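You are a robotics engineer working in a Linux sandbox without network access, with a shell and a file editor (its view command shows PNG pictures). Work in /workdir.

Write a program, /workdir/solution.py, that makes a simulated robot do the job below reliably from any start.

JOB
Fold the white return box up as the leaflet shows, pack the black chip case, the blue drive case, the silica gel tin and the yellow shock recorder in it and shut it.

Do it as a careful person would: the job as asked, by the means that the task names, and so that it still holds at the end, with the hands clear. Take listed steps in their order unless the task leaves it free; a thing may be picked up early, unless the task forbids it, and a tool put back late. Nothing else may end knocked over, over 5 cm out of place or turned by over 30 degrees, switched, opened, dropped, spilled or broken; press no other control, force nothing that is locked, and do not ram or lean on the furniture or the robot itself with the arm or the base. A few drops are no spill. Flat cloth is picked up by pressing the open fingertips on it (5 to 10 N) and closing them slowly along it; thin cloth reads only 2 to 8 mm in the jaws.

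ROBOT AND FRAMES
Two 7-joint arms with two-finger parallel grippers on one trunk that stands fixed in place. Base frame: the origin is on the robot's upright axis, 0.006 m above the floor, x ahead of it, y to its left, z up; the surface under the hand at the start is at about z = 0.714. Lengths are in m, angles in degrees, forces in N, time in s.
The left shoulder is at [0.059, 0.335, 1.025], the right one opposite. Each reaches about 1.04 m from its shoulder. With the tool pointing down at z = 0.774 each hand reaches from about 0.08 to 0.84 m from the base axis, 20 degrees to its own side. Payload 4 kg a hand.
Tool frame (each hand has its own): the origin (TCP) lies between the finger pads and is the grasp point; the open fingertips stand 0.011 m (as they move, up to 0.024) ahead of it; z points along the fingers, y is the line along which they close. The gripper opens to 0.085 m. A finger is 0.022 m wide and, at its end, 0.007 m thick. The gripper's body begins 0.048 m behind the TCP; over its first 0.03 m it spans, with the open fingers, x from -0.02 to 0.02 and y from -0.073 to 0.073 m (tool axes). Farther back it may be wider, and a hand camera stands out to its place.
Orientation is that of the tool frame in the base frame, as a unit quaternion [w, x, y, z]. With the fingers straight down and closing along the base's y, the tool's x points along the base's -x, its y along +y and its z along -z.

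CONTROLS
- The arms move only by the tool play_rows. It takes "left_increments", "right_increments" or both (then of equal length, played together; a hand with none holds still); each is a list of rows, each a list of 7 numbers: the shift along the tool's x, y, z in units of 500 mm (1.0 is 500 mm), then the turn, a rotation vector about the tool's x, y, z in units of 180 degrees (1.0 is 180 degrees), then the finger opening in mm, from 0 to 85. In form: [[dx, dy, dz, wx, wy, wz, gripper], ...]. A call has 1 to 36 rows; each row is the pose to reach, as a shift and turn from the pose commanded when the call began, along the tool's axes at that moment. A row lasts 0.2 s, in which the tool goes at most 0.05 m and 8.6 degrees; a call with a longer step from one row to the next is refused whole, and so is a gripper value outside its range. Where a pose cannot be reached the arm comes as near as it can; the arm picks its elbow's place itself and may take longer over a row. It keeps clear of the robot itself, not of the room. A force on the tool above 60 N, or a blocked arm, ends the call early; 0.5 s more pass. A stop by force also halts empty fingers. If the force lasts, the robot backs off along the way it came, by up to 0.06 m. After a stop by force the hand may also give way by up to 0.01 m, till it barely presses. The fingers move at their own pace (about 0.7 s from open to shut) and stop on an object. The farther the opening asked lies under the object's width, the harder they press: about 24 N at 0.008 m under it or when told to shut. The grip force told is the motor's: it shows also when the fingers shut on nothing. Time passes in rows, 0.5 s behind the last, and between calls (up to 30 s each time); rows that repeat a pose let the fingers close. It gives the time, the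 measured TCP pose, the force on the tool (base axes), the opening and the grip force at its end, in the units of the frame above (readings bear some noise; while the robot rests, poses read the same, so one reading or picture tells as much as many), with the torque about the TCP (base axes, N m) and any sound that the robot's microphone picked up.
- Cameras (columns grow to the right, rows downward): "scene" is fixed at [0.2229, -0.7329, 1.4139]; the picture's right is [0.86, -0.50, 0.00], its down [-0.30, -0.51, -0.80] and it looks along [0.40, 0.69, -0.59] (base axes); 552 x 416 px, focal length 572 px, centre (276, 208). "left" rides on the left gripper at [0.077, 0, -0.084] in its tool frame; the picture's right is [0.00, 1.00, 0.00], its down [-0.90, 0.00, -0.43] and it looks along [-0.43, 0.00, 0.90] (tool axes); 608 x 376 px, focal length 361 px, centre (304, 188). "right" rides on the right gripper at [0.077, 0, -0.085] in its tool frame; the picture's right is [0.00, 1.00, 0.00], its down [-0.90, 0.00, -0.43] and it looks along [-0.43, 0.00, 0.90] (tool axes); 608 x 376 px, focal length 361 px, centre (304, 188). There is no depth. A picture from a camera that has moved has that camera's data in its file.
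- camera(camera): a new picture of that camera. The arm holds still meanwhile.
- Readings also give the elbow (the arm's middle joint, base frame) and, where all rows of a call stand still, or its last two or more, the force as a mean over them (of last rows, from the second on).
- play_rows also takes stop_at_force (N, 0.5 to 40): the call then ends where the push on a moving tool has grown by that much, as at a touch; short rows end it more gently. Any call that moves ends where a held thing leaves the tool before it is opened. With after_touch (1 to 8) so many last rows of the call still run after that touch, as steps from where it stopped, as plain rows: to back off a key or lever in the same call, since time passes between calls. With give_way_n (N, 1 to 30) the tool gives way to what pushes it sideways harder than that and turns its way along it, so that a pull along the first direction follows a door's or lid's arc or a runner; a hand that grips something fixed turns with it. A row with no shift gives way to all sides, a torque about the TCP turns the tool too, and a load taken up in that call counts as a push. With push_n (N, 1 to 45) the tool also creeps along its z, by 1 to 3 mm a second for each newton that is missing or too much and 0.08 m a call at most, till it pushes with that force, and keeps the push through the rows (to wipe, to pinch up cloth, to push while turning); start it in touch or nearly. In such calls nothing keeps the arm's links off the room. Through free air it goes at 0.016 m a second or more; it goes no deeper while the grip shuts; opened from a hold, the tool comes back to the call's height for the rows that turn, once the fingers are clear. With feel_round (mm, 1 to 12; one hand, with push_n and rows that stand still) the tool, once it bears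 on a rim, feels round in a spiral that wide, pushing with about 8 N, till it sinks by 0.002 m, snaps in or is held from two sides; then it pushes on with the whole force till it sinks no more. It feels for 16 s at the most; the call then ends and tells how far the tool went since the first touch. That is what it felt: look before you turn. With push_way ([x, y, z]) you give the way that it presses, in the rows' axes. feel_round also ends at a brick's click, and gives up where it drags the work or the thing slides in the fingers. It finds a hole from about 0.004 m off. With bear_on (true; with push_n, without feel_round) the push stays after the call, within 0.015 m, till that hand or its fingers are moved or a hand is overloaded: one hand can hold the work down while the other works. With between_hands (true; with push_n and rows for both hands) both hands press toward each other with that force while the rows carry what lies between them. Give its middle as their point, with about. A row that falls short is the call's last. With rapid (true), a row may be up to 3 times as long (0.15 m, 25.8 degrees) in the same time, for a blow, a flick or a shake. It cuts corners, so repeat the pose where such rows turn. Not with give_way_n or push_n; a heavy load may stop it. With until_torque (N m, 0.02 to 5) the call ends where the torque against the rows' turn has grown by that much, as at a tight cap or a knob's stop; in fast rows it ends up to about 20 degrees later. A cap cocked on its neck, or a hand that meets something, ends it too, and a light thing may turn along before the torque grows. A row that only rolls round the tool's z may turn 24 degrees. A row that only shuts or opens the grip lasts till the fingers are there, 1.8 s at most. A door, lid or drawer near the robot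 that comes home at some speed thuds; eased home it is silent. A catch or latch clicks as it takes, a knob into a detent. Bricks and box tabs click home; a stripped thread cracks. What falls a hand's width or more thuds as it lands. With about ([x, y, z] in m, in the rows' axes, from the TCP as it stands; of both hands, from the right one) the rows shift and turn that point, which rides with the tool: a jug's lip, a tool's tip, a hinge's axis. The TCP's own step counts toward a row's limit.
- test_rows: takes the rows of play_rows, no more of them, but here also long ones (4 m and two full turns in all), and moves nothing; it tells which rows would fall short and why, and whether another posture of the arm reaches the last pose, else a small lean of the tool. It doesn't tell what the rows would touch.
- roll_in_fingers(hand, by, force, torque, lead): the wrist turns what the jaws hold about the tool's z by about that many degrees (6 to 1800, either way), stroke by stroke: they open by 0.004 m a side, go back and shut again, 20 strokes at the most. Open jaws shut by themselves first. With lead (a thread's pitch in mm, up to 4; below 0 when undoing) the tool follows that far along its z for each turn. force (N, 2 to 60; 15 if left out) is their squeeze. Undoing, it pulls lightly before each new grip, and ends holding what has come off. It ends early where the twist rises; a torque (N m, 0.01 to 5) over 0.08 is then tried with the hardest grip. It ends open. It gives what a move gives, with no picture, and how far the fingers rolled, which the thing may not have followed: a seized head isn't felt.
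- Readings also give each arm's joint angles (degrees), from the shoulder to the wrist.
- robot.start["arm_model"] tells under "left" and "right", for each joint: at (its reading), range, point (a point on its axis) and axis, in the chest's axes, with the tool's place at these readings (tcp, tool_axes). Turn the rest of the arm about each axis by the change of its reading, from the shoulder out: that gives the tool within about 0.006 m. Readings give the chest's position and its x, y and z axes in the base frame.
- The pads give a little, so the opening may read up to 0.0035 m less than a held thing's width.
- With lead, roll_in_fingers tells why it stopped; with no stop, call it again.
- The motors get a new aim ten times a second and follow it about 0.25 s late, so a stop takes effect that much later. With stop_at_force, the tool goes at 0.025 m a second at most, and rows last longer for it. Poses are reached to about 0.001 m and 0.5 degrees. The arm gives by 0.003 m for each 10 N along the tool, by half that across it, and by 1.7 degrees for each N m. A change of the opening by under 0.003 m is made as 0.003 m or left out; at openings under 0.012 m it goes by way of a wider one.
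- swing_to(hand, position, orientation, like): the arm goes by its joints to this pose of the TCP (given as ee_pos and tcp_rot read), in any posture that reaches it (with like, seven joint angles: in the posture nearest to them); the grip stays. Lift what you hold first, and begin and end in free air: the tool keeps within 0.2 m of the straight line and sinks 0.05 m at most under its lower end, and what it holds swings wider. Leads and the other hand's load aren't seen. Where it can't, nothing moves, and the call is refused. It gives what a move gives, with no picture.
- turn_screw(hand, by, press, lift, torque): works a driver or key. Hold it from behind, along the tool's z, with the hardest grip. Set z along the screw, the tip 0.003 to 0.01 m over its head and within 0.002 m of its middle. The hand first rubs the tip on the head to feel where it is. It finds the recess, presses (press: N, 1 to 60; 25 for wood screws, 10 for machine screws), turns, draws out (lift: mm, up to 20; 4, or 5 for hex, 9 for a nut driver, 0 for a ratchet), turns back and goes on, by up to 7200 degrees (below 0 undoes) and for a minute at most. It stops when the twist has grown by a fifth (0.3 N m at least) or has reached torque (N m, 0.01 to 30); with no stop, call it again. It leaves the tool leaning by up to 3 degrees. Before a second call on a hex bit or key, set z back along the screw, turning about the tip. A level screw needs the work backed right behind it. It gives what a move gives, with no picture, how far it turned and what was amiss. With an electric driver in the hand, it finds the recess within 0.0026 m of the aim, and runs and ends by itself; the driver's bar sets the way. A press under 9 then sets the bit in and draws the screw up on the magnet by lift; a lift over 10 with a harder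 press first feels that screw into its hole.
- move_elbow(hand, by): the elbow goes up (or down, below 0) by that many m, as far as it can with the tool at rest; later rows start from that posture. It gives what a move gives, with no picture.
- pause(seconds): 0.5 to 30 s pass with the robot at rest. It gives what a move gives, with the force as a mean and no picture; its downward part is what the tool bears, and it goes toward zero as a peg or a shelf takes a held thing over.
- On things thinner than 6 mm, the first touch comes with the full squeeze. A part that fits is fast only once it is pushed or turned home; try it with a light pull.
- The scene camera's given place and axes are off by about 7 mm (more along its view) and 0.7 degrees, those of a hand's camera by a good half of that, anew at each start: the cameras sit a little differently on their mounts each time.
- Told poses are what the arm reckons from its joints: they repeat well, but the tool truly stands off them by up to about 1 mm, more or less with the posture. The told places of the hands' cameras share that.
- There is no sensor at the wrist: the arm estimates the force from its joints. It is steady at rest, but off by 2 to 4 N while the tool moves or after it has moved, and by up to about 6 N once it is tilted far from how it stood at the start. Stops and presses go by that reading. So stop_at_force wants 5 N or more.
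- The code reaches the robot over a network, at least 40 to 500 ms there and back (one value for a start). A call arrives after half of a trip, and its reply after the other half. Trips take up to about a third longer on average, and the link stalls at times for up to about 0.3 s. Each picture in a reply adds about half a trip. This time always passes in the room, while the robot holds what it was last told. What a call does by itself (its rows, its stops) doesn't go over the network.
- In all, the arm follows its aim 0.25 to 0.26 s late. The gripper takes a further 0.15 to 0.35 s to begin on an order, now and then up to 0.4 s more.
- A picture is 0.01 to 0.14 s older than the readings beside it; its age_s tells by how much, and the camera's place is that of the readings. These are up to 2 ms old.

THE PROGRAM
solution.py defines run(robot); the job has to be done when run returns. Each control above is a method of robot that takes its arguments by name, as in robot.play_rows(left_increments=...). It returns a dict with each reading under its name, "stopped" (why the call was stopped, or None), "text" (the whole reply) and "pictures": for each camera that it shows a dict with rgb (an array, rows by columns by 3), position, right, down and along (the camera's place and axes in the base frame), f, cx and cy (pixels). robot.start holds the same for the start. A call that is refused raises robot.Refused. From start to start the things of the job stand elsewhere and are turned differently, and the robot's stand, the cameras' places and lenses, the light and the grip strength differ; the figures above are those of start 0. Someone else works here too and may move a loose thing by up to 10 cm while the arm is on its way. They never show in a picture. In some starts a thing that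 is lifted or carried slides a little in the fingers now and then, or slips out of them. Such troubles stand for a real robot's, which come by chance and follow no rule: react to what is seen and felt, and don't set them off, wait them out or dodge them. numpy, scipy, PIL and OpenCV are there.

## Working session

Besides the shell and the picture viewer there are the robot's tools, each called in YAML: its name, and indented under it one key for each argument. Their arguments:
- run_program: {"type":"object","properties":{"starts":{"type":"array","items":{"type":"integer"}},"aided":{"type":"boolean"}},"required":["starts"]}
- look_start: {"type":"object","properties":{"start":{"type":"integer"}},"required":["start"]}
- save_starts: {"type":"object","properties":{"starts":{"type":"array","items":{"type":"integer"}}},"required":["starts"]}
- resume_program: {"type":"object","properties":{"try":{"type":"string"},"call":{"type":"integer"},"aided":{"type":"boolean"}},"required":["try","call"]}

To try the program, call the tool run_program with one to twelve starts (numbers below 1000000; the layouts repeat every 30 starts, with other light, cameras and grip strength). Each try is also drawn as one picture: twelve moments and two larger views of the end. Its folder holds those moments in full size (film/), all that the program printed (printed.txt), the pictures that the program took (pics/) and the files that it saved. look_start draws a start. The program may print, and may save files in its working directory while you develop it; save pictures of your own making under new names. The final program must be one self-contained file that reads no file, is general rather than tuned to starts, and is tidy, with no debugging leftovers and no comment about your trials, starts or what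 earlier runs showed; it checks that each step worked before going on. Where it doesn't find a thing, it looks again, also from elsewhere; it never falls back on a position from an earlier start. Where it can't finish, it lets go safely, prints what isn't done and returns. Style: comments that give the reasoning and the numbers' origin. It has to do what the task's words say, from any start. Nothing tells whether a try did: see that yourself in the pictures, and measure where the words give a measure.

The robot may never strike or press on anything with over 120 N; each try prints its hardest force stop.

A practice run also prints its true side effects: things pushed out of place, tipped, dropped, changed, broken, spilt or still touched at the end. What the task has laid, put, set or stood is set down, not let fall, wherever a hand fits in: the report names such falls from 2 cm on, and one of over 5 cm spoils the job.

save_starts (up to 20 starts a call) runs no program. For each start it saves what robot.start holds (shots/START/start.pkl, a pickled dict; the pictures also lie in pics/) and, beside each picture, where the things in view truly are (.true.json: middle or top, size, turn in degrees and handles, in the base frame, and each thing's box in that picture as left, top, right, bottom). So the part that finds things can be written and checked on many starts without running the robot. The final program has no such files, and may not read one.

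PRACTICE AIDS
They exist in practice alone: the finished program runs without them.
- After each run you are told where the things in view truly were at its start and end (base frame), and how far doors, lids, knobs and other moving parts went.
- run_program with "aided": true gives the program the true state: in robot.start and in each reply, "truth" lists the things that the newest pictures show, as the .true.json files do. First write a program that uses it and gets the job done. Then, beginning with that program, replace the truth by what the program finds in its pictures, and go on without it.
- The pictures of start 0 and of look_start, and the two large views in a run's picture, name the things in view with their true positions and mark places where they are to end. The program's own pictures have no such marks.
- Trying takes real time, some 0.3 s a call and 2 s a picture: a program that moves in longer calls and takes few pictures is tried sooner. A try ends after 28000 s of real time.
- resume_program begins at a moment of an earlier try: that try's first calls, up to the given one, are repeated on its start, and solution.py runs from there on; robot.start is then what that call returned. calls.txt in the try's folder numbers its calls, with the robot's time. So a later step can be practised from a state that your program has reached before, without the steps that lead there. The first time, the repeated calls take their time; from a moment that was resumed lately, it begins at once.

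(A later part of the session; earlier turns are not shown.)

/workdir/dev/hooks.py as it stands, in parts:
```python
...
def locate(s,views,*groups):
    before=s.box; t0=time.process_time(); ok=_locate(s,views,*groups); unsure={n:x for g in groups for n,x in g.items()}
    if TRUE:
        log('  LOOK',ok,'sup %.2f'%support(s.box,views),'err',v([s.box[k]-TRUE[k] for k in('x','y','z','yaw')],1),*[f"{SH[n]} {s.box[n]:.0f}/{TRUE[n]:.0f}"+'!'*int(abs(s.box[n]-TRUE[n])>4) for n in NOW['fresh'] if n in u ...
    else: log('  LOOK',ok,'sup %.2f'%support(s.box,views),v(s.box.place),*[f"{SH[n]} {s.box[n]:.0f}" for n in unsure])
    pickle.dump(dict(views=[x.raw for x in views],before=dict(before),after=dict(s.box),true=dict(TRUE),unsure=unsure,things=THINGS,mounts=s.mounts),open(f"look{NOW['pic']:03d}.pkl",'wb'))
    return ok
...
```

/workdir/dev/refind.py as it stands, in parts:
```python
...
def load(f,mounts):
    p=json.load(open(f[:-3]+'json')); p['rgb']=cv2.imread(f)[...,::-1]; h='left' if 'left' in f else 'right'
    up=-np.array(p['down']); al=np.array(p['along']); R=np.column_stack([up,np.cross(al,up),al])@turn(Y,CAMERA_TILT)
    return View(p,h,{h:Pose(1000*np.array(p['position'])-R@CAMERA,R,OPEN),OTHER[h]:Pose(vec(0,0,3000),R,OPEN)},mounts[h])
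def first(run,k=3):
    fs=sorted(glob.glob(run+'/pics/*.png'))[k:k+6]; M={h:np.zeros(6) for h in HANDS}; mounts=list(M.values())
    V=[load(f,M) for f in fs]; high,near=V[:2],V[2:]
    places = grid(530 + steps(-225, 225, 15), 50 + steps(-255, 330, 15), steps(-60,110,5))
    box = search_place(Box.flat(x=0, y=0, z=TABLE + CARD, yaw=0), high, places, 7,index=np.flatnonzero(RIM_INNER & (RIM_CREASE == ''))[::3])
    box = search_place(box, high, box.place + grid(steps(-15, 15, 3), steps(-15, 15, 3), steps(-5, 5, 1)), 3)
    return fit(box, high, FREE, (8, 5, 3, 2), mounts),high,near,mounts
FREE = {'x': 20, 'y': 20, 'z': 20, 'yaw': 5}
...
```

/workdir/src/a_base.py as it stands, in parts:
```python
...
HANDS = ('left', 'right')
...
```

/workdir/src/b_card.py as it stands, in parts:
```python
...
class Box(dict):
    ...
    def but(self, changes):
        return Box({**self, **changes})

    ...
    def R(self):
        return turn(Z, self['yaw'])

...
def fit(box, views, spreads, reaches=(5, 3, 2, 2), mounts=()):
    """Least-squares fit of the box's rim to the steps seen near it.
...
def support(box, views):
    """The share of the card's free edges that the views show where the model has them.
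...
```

```bash
cd /workdir && cat src/d_arms.py; grep -n "class Table" -A75 src/c_scene.py
```

```text
# ------------------------------------------------------------------- the arms

SHOULDER = {hand: vec(59, 335 * k, 1025) for hand, k in SIDE.items()}
WRIST = 310                 # from the TCP back to the wrist, by the arm's model
REACH = 235, 720            # from the shoulder to the wrist, with the elbow folded and nearly straight
CAMERA = vec(77, 0, -84)    # the hand's camera in tool axes
CAMERA_TILT = 25.5


def wrist_of(pose):
    return backed(pose, WRIST).tcp


def stretch(hand, pose):
    return np.linalg.norm(wrist_of(pose) - SHOULDER[hand])


def in_reach(hand, pose):
    return REACH[0] < stretch(hand, pose) < REACH[1]


def strain(hand, wrists):
    """How far these places of the wrist lie outside easy reach, or too near the trunk."""
    distance = np.linalg.norm(wrists - SHOULDER[hand], axis=-1)
    spare = np.minimum(distance - REACH[0] - 5, REACH[1] - distance)
    return excess(25 - spare) / 2 + 6 * excess(10 - spare) + excess(220 - wrists[..., 0])


def lean_and_roll(hand, pose, last_joint=0):
    """The tool's lean as a rotation vector, and its camera's heading once it stands upright.

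    The last joint ends where the camera points at the elbow, about 20 degrees
    outside the shoulder, so the heading is counted from the opposite side.
    """
    lean = unit(np.cross(-Z, pose.R[:, 2])) * np.arccos(np.clip(-pose.R[2, 2], -1, 1))
    near = heading(pose.tcp - SHOULDER[hand]) - (20 + last_joint) * SIDE[hand]
    return lean, near + wrap(heading(pose.R[:, 0] @ cv2.Rodrigues(lean)[0]) - near)


def crossing(hand, first, last, last_joint):
    """Poses along a straight line, rolling the way that the last joint allows."""
    (lean, roll), (last_lean, last_roll) = lean_and_roll(hand, first, last_joint), lean_and_roll(hand, last)
    count = 2 + int(max(abs(last_roll - roll) / 45, np.linalg.norm(last.tcp - first.tcp) / 50))
    return [Pose(first.tcp + t * (last.tcp - first.tcp),
                 cv2.Rodrigues(lean + t * (last_lean - lean))[0]
                 @ turn(Z, roll + t * (last_roll - roll)) @ tool(X),
                 last.grip if t else first.grip) for t in np.linspace(0, 1, count)]


class Arms:
    """Moves the hands.  `at` holds their measured poses, `aim` the commanded ones.

    The arms are soft (about 2 N a mm downward), so a steady push is an aim
    that lies some millimetres inside the work.
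    """

    def __init__(self, robot):
        self.robot, self.clicks = robot, 0
        self.take(robot.start)
        self.aim = dict(self.at)

    def take(self, reply):
        self.at = {hand: Pose(1000 * np.array(reply[hand + '_ee_pos']),
                              Rotation.from_quat(np.roll(reply[hand + '_tcp_rot'], -1)).as_matrix(),
                              np.clip(1000 * reply[hand + '_gripper_width'], 0, OPEN))
                   for hand in HANDS}
        self.force = {hand: np.array(reply[hand + '_wrist_force']) for hand in HANDS}
        self.joints = {hand: reply[hand + '_joint angles'] for hand in HANDS}
        self.elbow = {hand: 1000 * np.array(reply[hand + '_elbow']) for hand in HANDS}
        self.clicks += reply['text'].count('click')

    def is_twisted(self, hand):
        """Whether the elbow has sunk below the shoulder, or the wrist has flipped over."""
        return self.elbow[hand][2] < SHOULDER[hand][2] - 25 or self.joints[hand][5] < -45

    def adopt(self, hand):
        self.aim[hand] = opened(self.at[hand], self.aim[hand].grip)

    def rows(self, paths):
        def row(aim, pose):
            return vec(*(pose.tcp - aim.tcp) @ aim.R / 500, *rotation_vector(aim.R.T @ pose.R) / 180,
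                       pose.grip).tolist()

        return {hand + '_increments': [row(self.aim[hand], pose) for pose in path[:36]]
                for hand, path in paths.items()}

    def can(self, hand, path):
        sample = [path[int(k)] for k in np.unique(np.linspace(0, len(path) - 1, 36).round())]
        return 'fall short' not in self.robot.test_rows(**self.rows({hand: sample}))['text']

    def fill_in(self, paths, step):
        """The paths cut into rows of at most step mm and 8 degrees, in time with each other."""
        filled = {hand: [self.aim[hand]] for hand in paths}
        for goals in zip(*paths.values()):
            legs = [(path, path[-1], goal, rotation_vector(path[-1].R.T @ goal.R))
                    for path, goal in zip(filled.values(), goals)]
            count = 1 + int(max(max(np.linalg.norm(goal.tcp - first.tcp) / step, np.linalg.norm(swing) / 8)
                                for _, first, goal, swing in legs))
            for path, first, goal, swing in legs:
                path += [Pose(first.tcp + t * (goal.tcp - first.tcp),
                              first.R @ turn(swing, t * np.linalg.norm(swing)), goal.grip)
                         for t in np.arange(1, count + 1) / count]
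        return {hand: path[1:] for hand, path in filled.items()}

    def move(self, paths, step=40, carrying=False, **options):
        """Moves the hands through their paths, at most step mm in each 0.2 s.

        The robot also reports a lost load when card slides off an empty
        finger, which is a failure only when something is being carried.
        A stop takes the push off both hands, so the idle one has to press anew.
        """
        while all(paths.values()):
            paths = self.fill_in(paths, step)
            reply = self.robot.play_rows(**self.rows(paths), **options)
            self.take(reply)
            trouble = reply['stopped'] or ('out of reach' if 'out of reach' in reply['text'] else '')
            row = re.search(r'row (\d+)', trouble)
            done = int(row.group(1)) if row else 36
            idle = {hand: [aim] for hand, aim in self.aim.items() if hand not in paths}
            self.aim.update({hand: path[:done][-1] for hand, path in paths.items()})
            if trouble:
                for hand in HANDS if reply['stopped'] else paths:
                    self.adopt(hand)
                if carrying or 'left the tool' not in trouble:
                    raise Failed(trouble) if reply['stopped'] else OutOfReach(trouble)
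                if idle:
                    self.move(idle, 5)
            paths = {hand: path[done - bool(trouble):] for hand, path in paths.items()}

    def grip(self, hand, width):
        self.move({hand: [opened(self.aim[hand], width)] * 3})

    def holds(self, hand):
        return self.at[hand].grip > self.aim[hand].grip + 1.5

    def bear(self, hand, force, free):
        """Shifts the aim till the work pushes back with that force; `free` was read out of touch."""
        for _ in range(3):
            lacking = force - (self.force[hand] - free)
            if np.linalg.norm(lacking) > 5:
                self.move({hand: [shifted(self.aim[hand], -lacking * [0.6, 0.6, 0.4])]}, 4)
            if self.force[hand][2] - free[2] < 0.4 * force[2]:
                raise Failed(f'the {hand} fingertips do not bear on the card')

    def swing(self, hand, pose):
        """Goes to the pose in a posture with the elbow high."""
        self.take(self.robot.swing_to(
            hand=hand, position=(pose.tcp / 1000).tolist(), like=[-20, 25, -50, 65, 20, 80, 50],
            orientation=np.roll(Rotation.from_matrix(pose.R).as_quat(), 1).tolist()))
        self.adopt(hand)

    def wait(self, seconds):
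        self.take(self.robot.pause(seconds=seconds))


62:class Table:
63-    """The table's near and left edges, and whatever else lies on it round the flat blank."""
64-
65-    STEP = 3
66-    DEPTH = 700     # measured in pictures; a raised board stands over the far edge
67-
68-    def __init__(self, box, views, sightings):
69-        self.points = level_square(box.origin, 600, self.STEP)
70-        flat = self.points.reshape(-1, 3)
71-        known = box.hides(box.origin + 1e6 * Z, flat).reshape(self.points.shape[:2])
72-        known = ndimage.binary_dilation(known, iterations=3)
73-        pictures = [view.from_above(self.points) for view in views]
74-        pictures = [(rgb, seen & ~known) for rgb, seen in pictures]
75-        self.edges = self.find_edges(box, pictures)
76-        for sighting in sightings:
77-            known |= np.linalg.norm((self.points - sighting.at)[..., :2], axis=2) < 60
78-        top = (self.margin(self.points) > 25) & ~known
79-        taken = np.zeros(top.shape, bool)
80-        for rgb, seen in pictures:
81-            grey = rgb.mean(2)
82-            unlike = (colours_of(rgb, self.STEP)['plain'] < 0.3) | (grey > 1.6 * np.median(grey[seen & top]))
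83-            taken |= ndimage.binary_opening(unlike & seen & top, iterations=3)
84-        self.free = self.STEP * ndimage.distance_transform_edt(~taken)
85-
86-    def find_edges(self, box, pictures):
87-        """(outward normal, distance) of two white rims at right angles to each other."""
88-        ridges = []
89-        for rgb, seen in pictures:
90-            bright = np.log(rgb.mean(2) + 5)
91-            ridge = bright - ndimage.grey_opening(bright, 9)
92-            ridges.append(self.points[(ridge > 0.15) & ndimage.binary_erosion(seen, iterations=2)])
93-        ridges = np.concatenate(ridges) - box.origin
94-
95-        def best_line(angle):
96-            normal = turn(Z, angle) @ X
97-            counts, limits = np.histogram(ridges @ normal, steps(0, 600, 2))
98-            counts = np.convolve(counts, [-0.5] * 6 + [1] * 6 + [-0.5] * 6, 'same')
99-            return counts.max(), (normal, box.origin @ normal + limits[counts.argmax()] + 6)
100-
101-        corners = [(best_line(angle + 90), best_line(angle + 180))
102-                   for angle in box['yaw'] + steps(-45, 45, 0.5)]
103-        return [edge for _, edge in max(corners, key=lambda pair: pair[0][0] + pair[1][0])]
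104-
105-    def margin(self, points):
106-        """How far the points lie inside the table's edges."""
107-        return np.min([distance - points @ normal for normal, distance in self.edges], 0)
108-
109-    def short_of_board(self, points):
110-        normal, distance = self.edges[1]
111-        return self.DEPTH - (distance - points @ normal)
112-
113-    def brink(self, points):
114-        """From 0 to 1, how likely a fingertip set down just outside these points slips off the table."""
115-        return np.interp(self.margin(points), [-14, -6, 16, 24], [0, 1, 1, 0])
116-
117-    def clearance(self, points):
118-        """How far the points lie from things that are not part of the job."""
119-        cells = np.rint((points - self.points[0, 0])[..., :2] / self.STEP).astype(int)
120-        return self.free[tuple(np.moveaxis(np.clip(cells, 0, len(self.free) - 1), -1, 0))]
121-
122-
```

```bash
cd /workdir && sed -n 1,3p runs/079_start202/calls.txt | cut -c1-300; awk 'NR>=455' runs/079_start202/calls.txt | cut -c1-190; ls runs/068_start22 runs/067_start22; cat dev/st.sh dev/build.sh dev/xp.sh
```

```text
1 12.2 s swing_to
2 16.9 s swing_to
3 17.2 s camera
455 1003.5 s play_rows
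456 1004.7 s play_rows
457 1005.0 s test_rows
458 1008.5 s play_rows
459 1008.7 s camera
460 1010.7 s test_rows
461 1014.7 s play_rows
462 1015.0 s test_rows
463 1016.4 s play_rows
464 1016.6 s camera
465 1017.9 s test_rows
466 1021.1 s play_rows
467 1022.6 s play_rows
468 1025.6 s play_rows
469 1027.0 s play_rows
470 1028.3 s play_rows
471 1030.1 s play_rows
472 1031.5 s play_rows
473 1031.8 s test_rows
474 1035.0 s play_rows
475 1036.5 s play_rows
476 1038.9 s play_rows
477 1042.3 s play_rows
478 1045.7 s play_rows
479 1061.4 s pause
480 1064.8 s play_rows
481 1068.2 s play_rows
482 1083.9 s pause
483 1087.3 s play_rows
484 1089.0 s play_rows
485 1090.2 s play_rows
486 1090.5 s test_rows
487 1094.7 s play_rows
488 1096.3 s play_rows
489 1098.6 s play_rows
490 1102.0 s play_rows
491 1103.8 s play_rows
492 1105.1 s play_rows
493 1105.3 s test_rows
494 1109.5 s play_rows
495 1109.8 s camera
496 1110.4 s test_rows
497 1110.7 s test_rows
498 1112.2 s play_rows
499 1114.8 s swing_to
500 1115.1 s test_rows
501 1121.8 s play_rows
502 1124.1 s play_rows
503 1126.8 s play_rows
504 1132.0 s play_rows
505 1142.8 s pause
506 1145.5 s play_rows
507 1147.3 s play_rows
508 1148.6 s play_rows
509 1148.9 s test_rows
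510 1153.2 s play_rows
511 1153.4 s camera
512 1156.0 s play_rows
513 1156.3 s test_rows
514 1159.4 s play_rows
515 1163.2 s play_rows
516 1165.6 s play_rows
517 1167.0 s play_rows
518 1169.1 s play_rows
519 1169.4 s test_rows
520 1175.9 s play_rows
521 1176.2 s camera
522 1178.2 s play_rows
523 1179.2 s play_rows
524 1180.9 s play_rows
525 1181.2 s test_rows
526 1184.0 s play_rows
527 1184.2 s test_rows
528 1187.2 s play_rows
529 1187.4 s test_rows
530 1188.8 s play_rows
531 1189.1 s test_rows
532 1191.8 s play_rows
533 1192.1 s camera
534 1201.3 s test_rows
535 1207.2 s play_rows
536 1209.5 s play_rows
537 1215.6 s play_rows
538 1216.6 s play_rows
539 1219.5 s play_rows
540 1222.0 s play_rows
541 1222.2 s test_rows
542 1223.6 s play_rows
543 1223.8 s test_rows
544 1229.0 s play_rows
545 1229.3 s test_rows
546 1230.7 s play_rows
547 1231.0 s test_rows
548 1233.9 s play_rows
549 1234.1 s camera
550 1236.9 s test_rows
551 1237.2 s test_rows
552 1238.6 s play_rows
553 1241.5 s swing_to
554 1241.8 s test_rows
555 1247.8 s play_rows
556 1250.1 s play_rows
557 1252.0 s play_rows
558 1253.4 s play_rows
559 1253.7 s test_rows
560 1256.0 s play_rows
561 1263.2 s play_rows
562 1265.4 s play_rows
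563 1266.9 s play_rows
564 1268.5 s play_rows
565 1269.5 s play_rows
566 1271.2 s play_rows
567 1273.5 s play_rows
568 1273.8 s test_rows
569 1278.3 s play_rows
570 1278.6 s test_rows
571 1283.7 s play_rows
572 1284.0 s test_rows
573 1285.3 s play_rows
574 1285.6 s test_rows
575 1288.4 s play_rows
576 1288.7 s camera
577 1295.1 s test_rows
578 1295.4 s test_rows
579 1301.3 s play_rows
580 1303.0 s play_rows
581 1305.0 s play_rows
582 1306.3 s play_rows
583 1307.5 s play_rows
584 1309.4 s play_rows
585 1311.2 s play_rows
586 1311.5 s test_rows
587 1312.8 s play_rows
588 1313.1 s test_rows
589 1318.3 s play_rows
runs/067_start22:
calls.txt
film
film.png
joints.txt
log.txt
parts006.pkl
pics
printed.txt
solution.py
state0.txt
state1.txt
state15.txt
state2.txt

runs/068_start22:
calls.txt
film
film.png
joints.txt
log.txt
look007.pkl
look010.pkl
look013.pkl
look016.pkl
look019.pkl
look020.pkl
look021.pkl
look022.pkl
look023.pkl
look024.pkl
look025.pkl
look026.pkl
look027.pkl
look028.pkl
look029.pkl
look030.pkl
look031.pkl
look034.pkl
look037.pkl
look040.pkl
look043.pkl
look044.pkl
look045.pkl
look046.pkl
look047.pkl
look048.pkl
look049.pkl
look050.pkl
parts006.pkl
parts007.pkl
parts010.pkl
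parts013.pkl
parts016.pkl
parts019.pkl
parts020.pkl
parts021.pkl
parts022.pkl
parts023.pkl
parts024.pkl
parts025.pkl
parts026.pkl
parts027.pkl
parts028.pkl
parts029.pkl
parts031.pkl
parts034.pkl
parts037.pkl
parts040.pkl
parts051.pkl
pics
printed.txt
solution.py
state0.txt
state1.txt
state10.txt
state11.txt
state12.txt
state13.txt
state14.txt
state15.txt
state2.txt
state3.txt
state4.txt
state5.txt
state6.txt
state7.txt
state8.txt
state9.txt
#!/bin/bash
# st.sh run step [n]: the n-th attempt at that step
awk -v s="$2" -v n="${3:-1}" '/^== /{on=($2==s)&&(++c==n)} on' /workdir/runs/$1/log.txt | grep -v '^    test' | cut -c1-${W:-200}
#!/bin/bash
# build.sh STOP MAXFAIL [try step]
cd /workdir
( cat src/*.py; echo "STOP=${1:-99}; MAXFAIL=${2:-99}"; [ -n "$3" ] && cat runs/$3/state$4.txt; cat dev/hooks.py ) > solution.py
python3 -m pyflakes solution.py 2>/dev/null | grep -v RESUME; python3 -c "exec(open('solution.py').read())"
if [ -n "$3" ]; then python3 - <<P
exec(open('runs/$3/state$4.txt').read()); print(RESUME[:3])
L=open('runs/$3/calls.txt').read().split('\n')
print([l for l in L if len(l.split())>2 and abs(float(l.split()[1])-RESUME[1])<3])
P
fi
#!/bin/bash
# xp.sh try step  (experiment body on stdin)
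cd /workdir; dev/build.sh $(( $2 + 1 )) 0 $1 $2 >/dev/null; echo "FRESH=1" >> solution.py
cat >> solution.py <<'P'
def top(bench,x=-83,y=-55,leans=(0,-8,8),cams=(X,-X,-Y)):
    arms=bench.arms; arms.aim['left']=opened(arms.aim['left'],0)
    above, on_top = bench.approach('right', (
        [[bench.box.pose(vec(x, y, z), tool(camera, vec(lean, -6, 0))) for z in (100, 57)]]
        for lean in leans for camera in cams))[0]
    arms.move({'right': [shifted(on_top, 8 * Z)]}, 20)
    free = arms.force['right']
    arms.move({'right': [shifted(on_top, -6 * Z)]}, 3)
    return free
P
cat >> solution.py
echo "STEPS[$2]=('xp',xp)" >> solution.py
```

```bash
cd /workdir && cat > solution.py <<'E'
def run(robot):
    print(robot.start['text'])
E
cat dev/hooks.py | head -120; dev/st.sh 068_start22 13 | head -30
```

```text
# ======== development hooks
import pickle, base64, zlib, traceback, time, os
np.set_printoptions(precision=1, suppress=True, linewidth=200)
SH={'left side':'LS','right side':'RS','left front ear':'LFE','right front ear':'RFE','left back ear':'LBE','right back ear':'RBE','front wall':'FW','wall top':'WT','inner wall':'IW','back wall':'BW','lid':'LID','left wing':'LW','right wing':'RW','flap':'FL'}
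TRUE={}; SEEN={}; NOW={'t':0,'n':0,'pic':0}; B=[None]; THINGS={}
def log(*a):
    with open('log.txt','a') as f: print(*a,file=f)
def v(a,n=0): return '['+' '.join(f'{x:.{n}f}' for x in a)+']'
def eat(r):
    NOW['t']=r.get('t',NOW['t']); fresh=set()
    for t in r.get('truth',[]):
        n=t['name'].replace('white return box','').replace('lid wing','wing').replace('lid flap','flap').strip()
        if n in SH: TRUE[n]=t['now']; fresh.add(n)
        elif n=='': TRUE.update(x=t['centre'][0]*1e3,y=t['centre'][1]*1e3,z=(t['centre'][2]+sum(t['foot_top_z']))/3*1e3-1.5,yaw=wrap(t['yaw']+90),tilt=t['tilt'])
        else: THINGS[n]=t
    NOW['fresh']=fresh
    if 'left_joint angles' in r: NOW['j']={h:r[h+'_joint angles'] for h in HANDS}
def changes():
    o=''
    for n,x in TRUE.items():
        if n!='z' and abs(x-SEEN.get(n,0))>1.5: o+=f"{SH.get(n,n)}={x:.0f} "; SEEN[n]=x
    if NOW.get('k')==6 and all(n in TRUE for n in ('front wall','wall top','inner wall')):
        a=np.cumsum([TRUE[n] for n in ('front wall','wall top','inner wall')])
        q=vec(-HALF_X,0,1.5)+WALL*arc(-X,a[0])+WALL_TOP*arc(-X,a[1])+(INNER_WALL+3)*arc(-X,a[2])
        o+=' | '+v([TRUE[n] for n in ('front wall','wall top','inner wall')],1)+' tab'+v(q[::2],1)+('' if {'front wall','wall top','inner wall'}<=NOW['fresh'] else ' stale:'+''.join(SH[n] for n in ('front wall','wall top','inner wall') if n not in NOW['fresh']))
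    return o
class Proxy:
    def __init__(s,r): s.r=r; s.start=r.start; s.Refused=r.Refused; eat(r.start)
    def __getattr__(s,name):
        def call(**kw):
            r=getattr(s.r,name)(**kw); NOW['n']+=1
            if name=='test_rows':
                if 'short' in r['text']: log('    test',r['text'].replace(' hand would fall short','').replace(' at its end (1 is at the shoulder)','')[:100],v(NOW['j'][list(kw)[0][:-11]]))
                return r
            eat(r); o=f"  {NOW['t']:.0f}s "
            if name=='camera':
                NOW['pic']+=1; o+=f"pic{NOW['pic']} {kw['camera']} "
            elif B[0].box:
                b=B[0].box
                for h in HANDS:
                    if h+'_increments' in kw or r.get('stopped'):
                        p=Pose(1000*np.array(r[h+'_ee_pos']),Rotation.from_quat(np.roll(r[h+'_tcp_rot'],-1)).as_matrix(),1000*r[h+'_gripper_width'])
                        o+=f"{h[0]}{v(b.to_box(tip_of(p)))} F{v(r[h+'_wrist_force']@b.R)} g{p.grip:.{int(p.grip<12)}f} L{v(-57.3*np.arcsin((p.R[:,2]@b.R)[:2]))}c{heading(p.R[:,0]@b.R):.0f} "
                        J=r[h+'_joint angles']; E=1000*r[h+'_elbow'][2]
                        open('joints.txt','a').write(f"{NOW['t']} {NOW.get('k')} {h} {E:.0f} {stretch(h,p):.0f} {v(J)} {v(p.tcp)} {v(p.R[:,2],2)} {v(p.R[:,0],2)}\n")
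                        if E<1000 or abs(J[6])>158 or 'out of reach' in r['text']: o+=f"E{E:.0f} J{v(J)} "
            ex=[l[:220] for l in r['text'].split('\n') if name!='camera' and not l.startswith(('t:','left_','right_','chest','left joints','right joints','stops so far'))]
            log(o+changes(),*ex)
            return r
        return call
_locate=Bench.locate
def locate(s,views,*groups):
    before=s.box; t0=time.process_time(); ok=_locate(s,views,*groups); unsure={n:x for g in groups for n,x in g.items()}
    if TRUE:
        log('  LOOK',ok,'sup %.2f'%support(s.box,views),'err',v([s.box[k]-TRUE[k] for k in('x','y','z','yaw')],1),*[f"{SH[n]} {s.box[n]:.0f}/{TRUE[n]:.0f}"+'!'*int(abs(s.box[n]-TRUE[n])>4) for n in NOW['fresh'] if n in unsure or abs(s.box[n]-TRUE[n])>4],'%.1fs'%(time.process_time()-t0))
    else: log('  LOOK',ok,'sup %.2f'%support(s.box,views),v(s.box.place),*[f"{SH[n]} {s.box[n]:.0f}" for n in unsure])
    pickle.dump(dict(views=[x.raw for x in views],before=dict(before),after=dict(s.box),true=dict(TRUE),unsure=unsure,things=THINGS,mounts=s.mounts),open(f"look{NOW['pic']:03d}.pkl",'wb'))
    return ok
Bench.locate=locate
_vinit=View.__init__
def vinit(s,picture,hand,poses,mount):
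    _vinit(s,picture,hand,poses,mount); s.raw=(picture,hand,{h:tuple(p) for h,p in poses.items()})
View.__init__=vinit
_note=Bench.note_parts
def note(s,views,*a):
    seen=_note(s,views,*a)
    log('  PARTS',*[f"{n[:5]} {x.score:.2f}{v(s.box.to_box(x.at)[:2])}"+(f"e{np.linalg.norm(x.at[:2]-1e3*np.array(THINGS[n]['centre'][:2])):.0f}" if n in THINGS else '') for n,x in seen.items()])
    pickle.dump(dict(views=[x.raw for x in views],after=dict(s.box),true=dict(TRUE),things=THINGS,mounts=s.mounts),open(f"parts{NOW['pic']:03d}.pkl",'wb'))
    return seen
Bench.note_parts=note
def plain(o):
    if isinstance(o,(Pose,Sighting)): return ('@',type(o).__name__,[plain(x) for x in o])
    if isinstance(o,Box): return ('@','Box',dict(o))
    if isinstance(o,(Bench,Arms,Table)): return ('#',type(o).__name__,{k:plain(x) for k,x in vars(o).items() if k!='robot'})
    if isinstance(o,dict): return {k:plain(x) for k,x in o.items()}
    if isinstance(o,np.ndarray): return ('A',str(o.dtype),(o.round() if o.size>1000 else o).tolist())
    if isinstance(o,np.generic): return o.item()
    return o
def rich(o):
    if isinstance(o,dict): return {k:rich(x) for k,x in o.items()}
    if isinstance(o,tuple) and o and isinstance(o[0],str):
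        if o[0]=='A': return np.array(o[2],o[1])
        if o[0]=='@': return Box(o[2]) if o[1]=='Box' else globals()[o[1]](*map(rich,o[2]))
        if o[0]=='#':
            x=object.__new__(globals()[o[1]]); vars(x).update(rich(o[2])); return x
    return o
_attempt=attempt
def attempt(bench,step,*d):
    k=[i for i,s in enumerate(STEPS) if tuple(s[1:])==(step,*d)]
    if k:
        k=NOW['k']=k[0]
        if not os.path.exists(f'state{k}.txt'): open(f'state{k}.txt','w').write('RESUME='+repr((k,NOW['t'],NOW['n'],base64.b64encode(zlib.compress(pickle.dumps(plain(bench))))))+'\n')
        if k>=STOP: raise SystemExit
        log(f"== {k} {STEPS[k][0]} t={NOW['t']}")
    def wrapped(*a):
        try: step(*a)
        except (Failed,bench.robot.Refused) as e:
            log('FAILED',step.__name__,*d,e); NOW['fails']=NOW.get('fails',0)+1
            if NOW['fails']>MAXFAIL: raise SystemExit
            raise
    return _attempt(bench,wrapped,*d)
def run(robot):
    robot=Proxy(robot); k=0
    if robot.start.get('t',1)>0:
        k,NOW['t'],NOW['n'],blob=RESUME; b=rich(pickle.loads(zlib.decompress(base64.b64decode(blob)))); b.robot=b.arms.robot=robot
        if globals().get('FRESH'): b.arms=Arms(robot); b.holder=None
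        was=dict(b.arms.at); b.arms.take({**robot.start,'text':''})
        if globals().get('RELOOK'):
            for h in HANDS: b.arms.aim[h]=Pose(b.arms.at[h].tcp+b.arms.aim[h].tcp-was[h].tcp,b.arms.at[h].R,b.arms.aim[h].grip)
            B[0]=b; b.locate([b.picture('right')],{'front wall': (0, 96), 'inner wall': (-10, 100)})
        for n,x in vars(Bench(robot)).items(): vars(b).setdefault(n,x)
    else: b=Bench(robot)
    B[0]=b
    try: work(b,STEPS[k:]); log('END',NOW['t'])
    except SystemExit: log('STOP',NOW['t'])
    except Exception: log('CRASH',traceback.format_exc())
    if not os.path.exists(f'state{len(STEPS)}.txt'): open(f'state{len(STEPS)}.txt','w').write('RESUME='+repr((len(STEPS),NOW['t'],NOW['n'],base64.b64encode(zlib.compress(pickle.dumps(plain(b))))))+'\n')
_move=Arms.move
def move(s,paths,*a,**k):
== 13 folding the wings and the flap t=878.5
  885s r[-89 -58 36] F[-0 -1 -0] g9.6 L[-2 -20]c84 yaw=22 
  886s l[33 130 253] F[3 -1 -0] g85 L[-11 43]c-104 
  886s pic46 left 
  LOOK True sup 0.87 err [0.2 0.8 -0.4 0.3] BW 45/40! 0.9s
  891s l[193 190 126] F[1 1 2] g70 L[0 25]c-90 LID=11 
  892s l[194 133 128] F[2 0 2] g70 L[-0 25]c-90 
  895s l[95 130 178] F[2 0 1] g14 L[-0 25]c-91 LID=16 
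  897s l[102 129 178] F[2 1 1] g3.1 L[-0 25]c-91 LW=-0 
  898s l[102 129 178] F[2 1 1] g2.9 L[0 25]c-90 
  900s r[-84 -67 36] F[0 -0 0] g26 L[-0 -20]c90 WT=89 
  901s r[-84 -88 94] F[-0 1 0] g26 L[-0 -20]c90 
  904s r[102 -168 224] F[-1 -0 0] g50 L[-0 -25]c90 LID=18 BW=72 
  906s r[103 -131 181] F[-1 0 0] g50 L[0 -25]c90 
  909s r[103 -130 178] F[-1 0 0] g2.9 L[0 -25]c90 
  912s l[72 109 178] F[2 1 2] g3.1 L[-23 8]c-20 r[73 -108 179] F[0 -2 -1] g3.1 L[-23 -8]c20 x=435 LW=69 BW=71 RW=68 
  916s r[88 -68 179] F[-7 -1 -1] g3.6 L[-10 23]c-64 FL=-41 RW=152 
  931s 
  935s r[73 -109 179] F[0 -0 1] g3.1 L[-23 -8]c20 x=433 FL=-22 RW=70 
  939s l[88 67 178] F[-3 -1 1] g3.6 L[-10 -22]c65 LW=154 FL=-39 BW=69 
  954s 
  958s l[71 92 178] F[-0 -3 2] g3.1 L[-25 -4]c10 LW=100 LID=20 FL=-22 RW=68 
  960s l[71 92 178] F[-0 -0 0] g24 L[-25 -4]c10 LW=92 
  961s l[28 86 212] F[1 0 -1] g24 L[-25 -4]c10 
  965s l[102 36 294] F[1 1 1] g60 L[-0 0]c-90 
  966s l[102 35 229] F[2 1 2] g60 L[-0 0]c-90 
  969s l[102 35 224] F[1 -1 2] g3.1 L[0 0]c-90 x=430 y=112 FL=1 RW=70 
  972s r[71 -92 179] F[0 -1 -0] g2.9 L[-24 4]c-10 RW=100 
  974s r[71 -92 179] F[1 -0 -1] g24 L[-24 4]c-10 RW=91 
  975s r[28 -84 212] F[0 -1 -0] g24 L[-24 4]c-10 
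```

resume_program:
  try: "079_start202"
  call: 522
  aided: true

```text
start 202: the program ran to its end; ended at 1178 s after 0 calls; force stops 0; side effects: rb box lid is still touched; picture: runs/080_start202/film.png
truly, at the start (base frame, m): white return box middle [0.4, 0.24, 0.719], turned -66.0 degrees; black chip case middle [0.457, 0.031, 0.726], turned -63.0 degrees; white return box inside top [0.402, 0.241, 0.721], turned -66.0 degrees; blue drive case middle [0.717, 0.155, 0.726], turned 107.0 degrees; silica gel tin middle [0.541, 0.065, 0.726], turned 43.0 degrees; yellow shock recorder middle [0.65, 0.11, 0.727], turned -58.0 degrees; folded blue t-shirt middle [0.6, -0.161, 0.747], turned -74.0 degrees; folded blue t-shirt middle [0.616, -0.151, 0.727], turned -76.0 degrees; white return box left lid wing middle [0.557, 0.437, 0.719], turned to 0.0 degrees (shut 90.0, open 0.0); white return box left back ear middle [0.451, 0.401, 0.719], turned to 0.0 degrees (shut 90.0, open 0.0); white return box lid middle [0.601, 0.328, 0.719], turned to 0.0 degrees (shut 90.0, open 0.0); white return box back wall middle [0.503, 0.285, 0.719], turned to -0.0 degrees (shut 90.0, open 0.0); white return box lid flap middle [0.695, 0.369, 0.719], turned to 0.0 degrees (shut 90.0, open 0.0); white return box left side middle [0.349, 0.357, 0.719], turned to 0.0 degrees (shut 90.0, open 0.0); white return box right side middle [0.451, 0.124, 0.719], turned to 0.0 degrees (shut 90.0, open 0.0); white return box right front ear middle [0.348, 0.079, 0.719], turned to -0.0 degrees (shut 90.0, open 0.0)
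truly, at the end (base frame, m): white return box middle [0.414, 0.106, 0.719], turned -58.0 degrees; black chip case middle [0.411, 0.058, 0.729], turned -60.0 degrees; blue drive case middle [0.371, 0.128, 0.729], turned 119.0 degrees; yellow shock recorder middle [0.434, 0.158, 0.73], turned 28.0 degrees; white return box left lid wing middle [0.364, 0.189, 0.793], turned to 91.2 degrees (shut 90.0, open 0.0); white return box left back ear middle [0.444, 0.21, 0.744], turned to 96.5 degrees (shut 90.0, open 0.0); white return box left side middle [0.361, 0.192, 0.745], turned to 91.5 degrees (shut 90.0, open 0.0); white return box lid middle [0.425, 0.113, 0.809], turned to 61.4 degrees (shut 90.0, open 0.0); white return box back wall middle [0.487, 0.151, 0.745], turned to 90.7 degrees (shut 90.0, open 0.0); white return box lid flap middle [0.35, 0.066, 0.834], turned to 64.1 degrees (shut 90.0, open 0.0); white return box right lid wing middle [0.466, 0.025, 0.793], turned to 91.5 degrees (shut 90.0, open 0.0); white return box wall top middle [0.343, 0.062, 0.77], turned to 90.2 degrees (shut 90.0, open 0.0); white return box inner wall middle [0.346, 0.064, 0.745], turned to 89.0 degrees (shut 90.0, open 0.0); white return box front wall middle [0.34, 0.06, 0.745], turned to 89.5 degrees (shut 90.0, open 0.0); white return box right back ear middle [0.52, 0.086, 0.744], turned to 97.6 degrees (shut 90.0, open 0.0); white return box right side middle [0.467, 0.02, 0.745], turned to 91.3 degrees (shut 90.0, open 0.0)
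truly, parts that move: white return box left lid wing turns from 90 (shut) to 0 (open) degrees: 0 at the start, -0.3 to 152.5 on the way, 91.2 at the end; white return box left back ear turns from 90 (shut) to 0 (open) degrees: 0 at the start, -70.9 to 161.4 on the way, 96.5 at the end; white return box lid turns from 90 (shut) to 0 (open) degrees: 0 at the start, -0.8 to 61.4 on the way, 61.4 at the end; white return box back wall turns from 90 (shut) to 0 (open) degrees: -0 at the start, -0.6 to 90.7 on the way, 90.7 at the end; white return box lid flap turns from 90 (shut) to 0 (open) degrees: 0 at the start, -40.7 to 109.3 on the way, 64.1 at the end; white return box left side turns from 90 (shut) to 0 (open) degrees: 0 at the start, 0 to 158.5 on the way, 91.5 at the end; white return box right side turns from 90 (shut) to 0 (open) degrees: 0 at the start, 0 to 158.1 on the way, 91.3 at the end; white return box right front ear turns from 90 (shut) to 0 (open) degrees: -0 at the start, -69.8 to 158.1 on the way, 89.6 at the end
t: 1178.2
left_ee_pos: [0.4057, 0.208, 0.8194]
left_tcp_rot: [0.195, 0.797, -0.468, 0.328]
left_wrist_force: [2.9, 0.6, 2.7]
left_torque: [0.17, 0.41, 0.09]
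left_gripper_width: 0.0
left_finger_force: 33.1
left_joint angles: [18.0, 48.2, 49.1, 144.9, -96.8, 79.0, 175.6]
left_elbow: [0.364, 0.2399, 1.302]
left hand out of reach, approached as far as the arm can: row 4 (row 4: joint 4, 7 at its end (1 is at the shoulder); short by 0.004 m and 1.0 degrees)
right_ee_pos: [0.4011, -0.0505, 0.9154]
right_tcp_rot: [-0.261, 0.389, 0.798, 0.379]
right_wrist_force: [-1.0, 0.5, 1.8]
right_torque: [0.07, -0.35, 0.07]
right_gripper_width: 0.0848
right_finger_force: 0.1
right_joint angles: [-39.9, 67.5, -79.0, 117.1, 23.7, 28.1, 92.1]
right_elbow: [0.35, -0.586, 1.1919]
left joints allow a turn about the tool's z of: [0.0, -350.0]
chest position: [-0.0001, -0.0002, 1.0248]
chest axes: [[1.0, 0.0, 0.0], [0.0, 1.0, 0.0], [0.0, 0.0, 1.0]]
```

```bash
cd /workdir && cat > solution.py <<'E'
def run(robot):
    print(robot.start['text'])
    robot.camera(camera='right'); robot.camera(camera='left')
E
```

```text
(no output)
```

resume_program:
  try: "079_start202"
  call: 537
  aided: true

```text
start 202: the program ran to its end; ended at 1217 s after 2 calls; force stops 0; side effects: rb box roll is still touched; picture: runs/081_start202/film.png
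truly, at the start (base frame, m): white return box middle [0.4, 0.24, 0.719], turned -66.0 degrees; black chip case middle [0.457, 0.031, 0.726], turned -63.0 degrees; white return box inside top [0.402, 0.241, 0.721], turned -66.0 degrees; blue drive case middle [0.717, 0.155, 0.726], turned 107.0 degrees; silica gel tin middle [0.541, 0.065, 0.726], turned 43.0 degrees; yellow shock recorder middle [0.65, 0.11, 0.727], turned -58.0 degrees; folded blue t-shirt middle [0.6, -0.161, 0.747], turned -74.0 degrees; folded blue t-shirt middle [0.616, -0.151, 0.727], turned -76.0 degrees; white return box left lid wing middle [0.557, 0.437, 0.719], turned to 0.0 degrees (shut 90.0, open 0.0); white return box left back ear middle [0.451, 0.401, 0.719], turned to 0.0 degrees (shut 90.0, open 0.0); white return box lid middle [0.601, 0.328, 0.719], turned to 0.0 degrees (shut 90.0, open 0.0); white return box back wall middle [0.503, 0.285, 0.719], turned to -0.0 degrees (shut 90.0, open 0.0); white return box lid flap middle [0.695, 0.369, 0.719], turned to 0.0 degrees (shut 90.0, open 0.0); white return box left side middle [0.349, 0.357, 0.719], turned to 0.0 degrees (shut 90.0, open 0.0); white return box right side middle [0.451, 0.124, 0.719], turned to 0.0 degrees (shut 90.0, open 0.0); white return box right front ear middle [0.348, 0.079, 0.719], turned to -0.0 degrees (shut 90.0, open 0.0)
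truly, at the end (base frame, m): white return box middle [0.419, 0.129, 0.719], turned -52.0 degrees; black chip case middle [0.421, 0.08, 0.729], turned -54.0 degrees; white return box inside top [0.42, 0.13, 0.721], turned -52.0 degrees; blue drive case middle [0.373, 0.146, 0.729], turned 125.0 degrees; silica gel tin middle [0.476, 0.12, 0.729], turned 64.0 degrees; yellow shock recorder middle [0.433, 0.183, 0.73], turned 34.0 degrees; white return box right front ear middle [0.397, 0.021, 0.744], turned to 89.8 degrees (shut 90.0, open 0.0); white return box wall top middle [0.353, 0.078, 0.77], turned to 92.5 degrees (shut 90.0, open 0.0); white return box front wall middle [0.35, 0.076, 0.745], turned to 89.5 degrees (shut 90.0, open 0.0); white return box inner wall middle [0.356, 0.08, 0.745], turned to 86.7 degrees (shut 90.0, open 0.0); white return box right side middle [0.481, 0.049, 0.745], turned to 91.3 degrees (shut 90.0, open 0.0); white return box left lid wing middle [0.457, 0.281, 0.843], turned to 91.2 degrees (shut 90.0, open 0.0); white return box right back ear middle [0.526, 0.121, 0.744], turned to 97.6 degrees (shut 90.0, open 0.0); white return box lid flap middle [0.533, 0.218, 0.927], turned to 64.1 degrees (shut 90.0, open 0.0); white return box left side middle [0.357, 0.209, 0.745], turned to 91.5 degrees (shut 90.0, open 0.0); white return box back wall middle [0.501, 0.193, 0.738], turned to 45.1 degrees (shut 90.0, open 0.0)
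truly, parts that move: white return box left lid wing turns from 90 (shut) to 0 (open) degrees: 0 at the start, 0 to 91.2 on the way, 91.2 at the end; white return box left back ear turns from 90 (shut) to 0 (open) degrees: 0 at the start, 0 to 94.8 on the way, 94.8 at the end; white return box lid turns from 90 (shut) to 0 (open) degrees: 0 at the start, 0 to 61.5 on the way, 31.3 at the end; white return box back wall turns from 90 (shut) to 0 (open) degrees: -0 at the start, -0 to 90.7 on the way, 45.1 at the end; white return box lid flap turns from 90 (shut) to 0 (open) degrees: 0 at the start, 0 to 64.1 on the way, 64.1 at the end; white return box left side turns from 90 (shut) to 0 (open) degrees: 0 at the start, 0 to 91.5 on the way, 91.5 at the end; white return box right side turns from 90 (shut) to 0 (open) degrees: 0 at the start, 0 to 91.3 on the way, 91.3 at the end; white return box right front ear turns from 90 (shut) to 0 (open) degrees: -0 at the start, -0 to 89.8 on the way, 89.8 at the end
t: 1215.6
left_ee_pos: [0.4195, 0.3669, 0.9581]
left_tcp_rot: [0.124, 0.697, -0.695, 0.125]
left_wrist_force: [2.3, -0.5, 0.5]
left_mean force: [2.3, -0.45, 0.7]
left_torque: [0.02, 0.47, -0.02]
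left_gripper_width: 0.0
left_finger_force: 33.0
left_joint angles: [12.0, 21.1, 45.4, 107.9, -33.7, 72.4, 137.6]
left_elbow: [0.2138, 0.305, 1.4161]
right_ee_pos: [0.4036, 0.008, 0.7758]
right_tcp_rot: [-0.143, 0.855, -0.401, -0.295]
right_wrist_force: [-1.9, -1.6, 7.9]
right_mean force: [-1.89, -1.56, 7.84]
right_torque: [0.32, 0.01, -0.05]
right_gripper_width: 0.0324
right_finger_force: 24.0
right_joint angles: [9.9, 54.4, -19.7, 94.7, -28.5, 47.7, -51.4]
right_elbow: [0.3971, -0.2771, 1.272]
right joints allow a turn about the tool's z of: [150.0, -300.0]
chest position: [-0.0002, -0.0002, 1.0248]
chest axes: [[1.0, 0.0, 0.0001], [0.0, 1.0, 0.0], [-0.0001, 0.0, 1.0]]
```

```bash
cd /workdir && ls runs/081_start202/pics | tail -4; ls runs/079_start202/pics | grep png | tail -8; cat dev/mont.py; python3 - <<'E'
from scipy.spatial.transform import Rotation as R
import numpy as np
M=R.from_quat([0.855,-0.401,-0.295,-0.143]).as_matrix(); print(M.round(2), np.degrees(np.arctan2(M[1,1],M[0,1])))
E
```

```text
596_right.json
596_right.png
597_left.json
597_left.png
512_left.png
517_left.png
549_right.png
566_left.png
576_right.png
589_right.png
605_right.png
633_right.png
import sys
from PIL import Image
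# usage: mont.py cols scale files...
c=int(sys.argv[1]); s=float(sys.argv[2]); fs=sys.argv[3:]
ims=[Image.open(f).convert('RGB') for f in fs]
w=int(max(i.width for i in ims)*s); h=int(max(i.height for i in ims)*s)
im=Image.new('RGB',(w*c,h*((len(ims)+c-1)//c)))
for k,i in enumerate(ims): im.paste(i.resize((int(i.width*s),int(i.height*s)),Image.LANCZOS),(w*(k%c),h*(k//c)))
im.save('/workdir/tmp/m.png')
[[ 0.5  -0.77 -0.39]
 [-0.6  -0.64  0.48]
 [-0.62 -0.01 -0.78]] -140.4117331921743
```

```bash
cd /workdir && python3 dev/mont.py 2 1 runs/079_start202/pics/{576,589}_right.png runs/081_start202/pics/{596_right,597_left}.png
```

```text
(no output)
```

View /workdir/tmp/m.png

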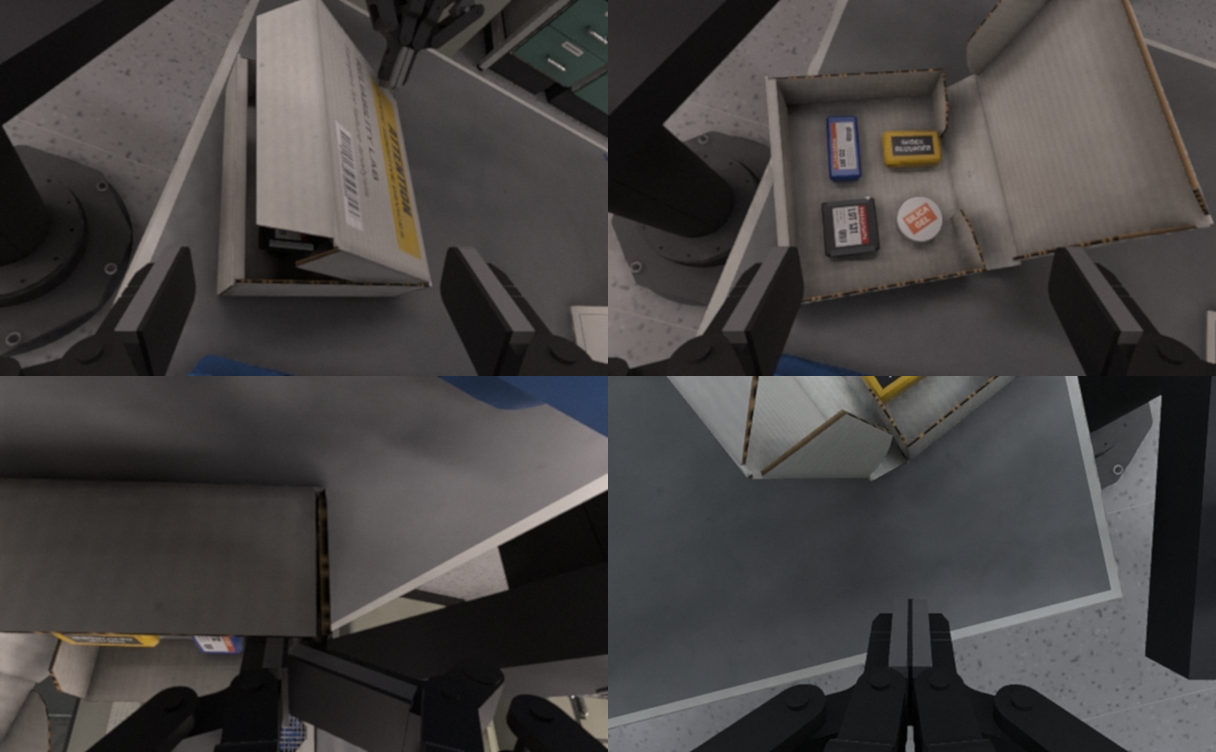

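```bash
cd /workdir && cat > dev/re202.py <<'E'
exec(open('/workdir/dev/refind.py').read().split("if __name__")[0])
run='runs/079_start202'
box,high,near,mounts=first(run); box=fit(box,high+near,FREE,(6,3,2,2),mounts); M=dict(zip(HANDS,mounts))
print(box.origin,box['yaw'],M)
b=object.__new__(Bench); b.mounts=M
b.locked=dict.fromkeys(('front wall', 'wall top', 'inner wall', 'left front ear', 'right front ear'), 90)
base={**b.locked,'left side':91,'right side':91,'left back ear':95,'right back ear':96,'left wing':91,'right wing':91,'flap':64,'back wall':90,'lid':62,'x':414,'y':106,'yaw':32}
b.box=box.but(base)
def show(f,*u):
    v=load(f'{run}/pics/{f}.png',M); ok=b.locate([v],*u)
    print(f,ok,'%.2f'%support(b.box,[v]),b.box.place,b.box['back wall'],b.box['lid'])
show('576_right',{'lid': (40, 85)})
for f in ('589_right','605_right','633_right'): show(f,{'back wall': (28, 88), 'lid': (0, 96)})
E
python3 dev/re202.py; cat > solution.py <<'E'
def run(robot):
    print(robot.start['text'])
    robot.camera(camera='right'); robot.camera(camera='scene')
E
```

```text
[400.4 239.2 718.1] 23.616764937232613 {'left': array([-0. ,  1.4,  0.9, -0.2,  0.1, -0.1]), 'right': array([-4.4,  2.3, -1.5, -0.1, -0.1, -0. ])}
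576_right True 0.85 [419.7 107.4  30. ] 92.17643722257547 55.97131990548395
589_right False 0.04 [419.7 107.4  30. ] 92.17643722257547 55.97131990548395
605_right True 0.93 [413.9 115.5  33.5] 45.12997315990982 30.718629912802246
633_right True 0.92 [403.9 113.9  40.6] 48.48758006929433 27.65233339268019
```

resume_program:
  try: "079_start202"
  call: 535
  aided: true

```text
start 202: the program ran to its end; ended at 1208 s after 2 calls; force stops 0; side effects: none; picture: runs/082_start202/film.png
truly, at the start (base frame, m): white return box middle [0.4, 0.24, 0.719], turned -66.0 degrees; black chip case middle [0.457, 0.031, 0.726], turned -63.0 degrees; white return box inside top [0.402, 0.241, 0.721], turned -66.0 degrees; blue drive case middle [0.717, 0.155, 0.726], turned 107.0 degrees; silica gel tin middle [0.541, 0.065, 0.726], turned 43.0 degrees; yellow shock recorder middle [0.65, 0.11, 0.727], turned -58.0 degrees; folded blue t-shirt middle [0.6, -0.161, 0.747], turned -74.0 degrees; folded blue t-shirt middle [0.616, -0.151, 0.727], turned -76.0 degrees; white return box left lid wing middle [0.557, 0.437, 0.719], turned to 0.0 degrees (shut 90.0, open 0.0); white return box left back ear middle [0.451, 0.401, 0.719], turned to 0.0 degrees (shut 90.0, open 0.0); white return box lid middle [0.601, 0.328, 0.719], turned to 0.0 degrees (shut 90.0, open 0.0); white return box back wall middle [0.503, 0.285, 0.719], turned to -0.0 degrees (shut 90.0, open 0.0); white return box lid flap middle [0.695, 0.369, 0.719], turned to 0.0 degrees (shut 90.0, open 0.0); white return box left side middle [0.349, 0.357, 0.719], turned to 0.0 degrees (shut 90.0, open 0.0); white return box right side middle [0.451, 0.124, 0.719], turned to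 0.0 degrees (shut 90.0, open 0.0); white return box right front ear middle [0.348, 0.079, 0.719], turned to -0.0 degrees (shut 90.0, open 0.0)
truly, at the end (base frame, m): white return box middle [0.398, 0.109, 0.719], turned -50.0 degrees; black chip case middle [0.402, 0.06, 0.729], turned -52.0 degrees; white return box inside top [0.399, 0.11, 0.721], turned -50.0 degrees; blue drive case middle [0.353, 0.125, 0.729], turned 126.0 degrees; silica gel tin middle [0.456, 0.102, 0.729], turned 65.0 degrees; yellow shock recorder middle [0.411, 0.164, 0.73], turned 36.0 degrees; white return box right side middle [0.463, 0.031, 0.745], turned to 91.3 degrees (shut 90.0, open 0.0); white return box wall top middle [0.334, 0.056, 0.77], turned to 90.2 degrees (shut 90.0, open 0.0); white return box inner wall middle [0.337, 0.058, 0.745], turned to 89.0 degrees (shut 90.0, open 0.0); white return box front wall middle [0.331, 0.054, 0.745], turned to 89.5 degrees (shut 90.0, open 0.0); white return box left lid wing middle [0.431, 0.262, 0.843], turned to 91.2 degrees (shut 90.0, open 0.0); white return box right back ear middle [0.506, 0.104, 0.744], turned to 97.6 degrees (shut 90.0, open 0.0); white return box right lid wing middle [0.554, 0.113, 0.843], turned to 91.5 degrees (shut 90.0, open 0.0); white return box lid flap middle [0.509, 0.201, 0.928], turned to 64.1 degrees (shut 90.0, open 0.0); white return box left front ear middle [0.288, 0.111, 0.744], turned to 89.6 degrees (shut 90.0, open 0.0); white return box lid middle [0.507, 0.199, 0.835], turned to 31.4 degrees (shut 90.0, open 0.0)
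truly, parts that move: white return box left lid wing turns from 90 (shut) to 0 (open) degrees: 0 at the start, 0 to 91.2 on the way, 91.2 at the end; white return box left back ear turns from 90 (shut) to 0 (open) degrees: 0 at the start, 0 to 0 on the way, 0 at the end; white return box lid turns from 90 (shut) to 0 (open) degrees: 0 at the start, 0 to 61.5 on the way, 31.4 at the end; white return box back wall turns from 90 (shut) to 0 (open) degrees: -0 at the start, -0 to 90.7 on the way, 45.2 at the end; white return box lid flap turns from 90 (shut) to 0 (open) degrees: 0 at the start, 0 to 64.1 on the way, 64.1 at the end; white return box left side turns from 90 (shut) to 0 (open) degrees: 0 at the start, 0 to 91.5 on the way, 91.5 at the end; white return box right side turns from 90 (shut) to 0 (open) degrees: 0 at the start, 0 to 91.3 on the way, 91.3 at the end; white return box right front ear turns from 90 (shut) to 0 (open) degrees: -0 at the start, -0 to -0 on the way, -0 at the end
t: 1207.2
left_ee_pos: [0.4197, 0.3669, 0.9581]
left_tcp_rot: [0.124, 0.697, -0.695, 0.125]
left_wrist_force: [2.4, -1.0, 0.9]
left_torque: [0.09, 0.47, -0.02]
left_gripper_width: 0.0
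left_finger_force: 33.2
left_joint angles: [12.0, 21.1, 45.5, 107.9, -33.7, 72.4, 137.6]
left_elbow: [0.214, 0.3049, 1.416]
right_ee_pos: [0.4319, -0.0277, 0.8286]
right_tcp_rot: [-0.136, 0.856, -0.403, -0.294]
right_wrist_force: [-0.9, -1.4, -1.7]
right_torque: [0.38, -0.12, -0.12]
right_gripper_width: 0.036
right_finger_force: 0.1
right_joint angles: [6.7, 49.4, -18.1, 90.6, -25.8, 58.0, -53.8]
right_elbow: [0.376, -0.299, 1.2999]
right joints allow a turn about the tool's z of: [140.0, -300.0]
chest position: [-0.0001, -0.0002, 1.0248]
chest axes: [[1.0, 0.0, 0.0], [0.0, 1.0, 0.0], [0.0, 0.0, 1.0]]
```

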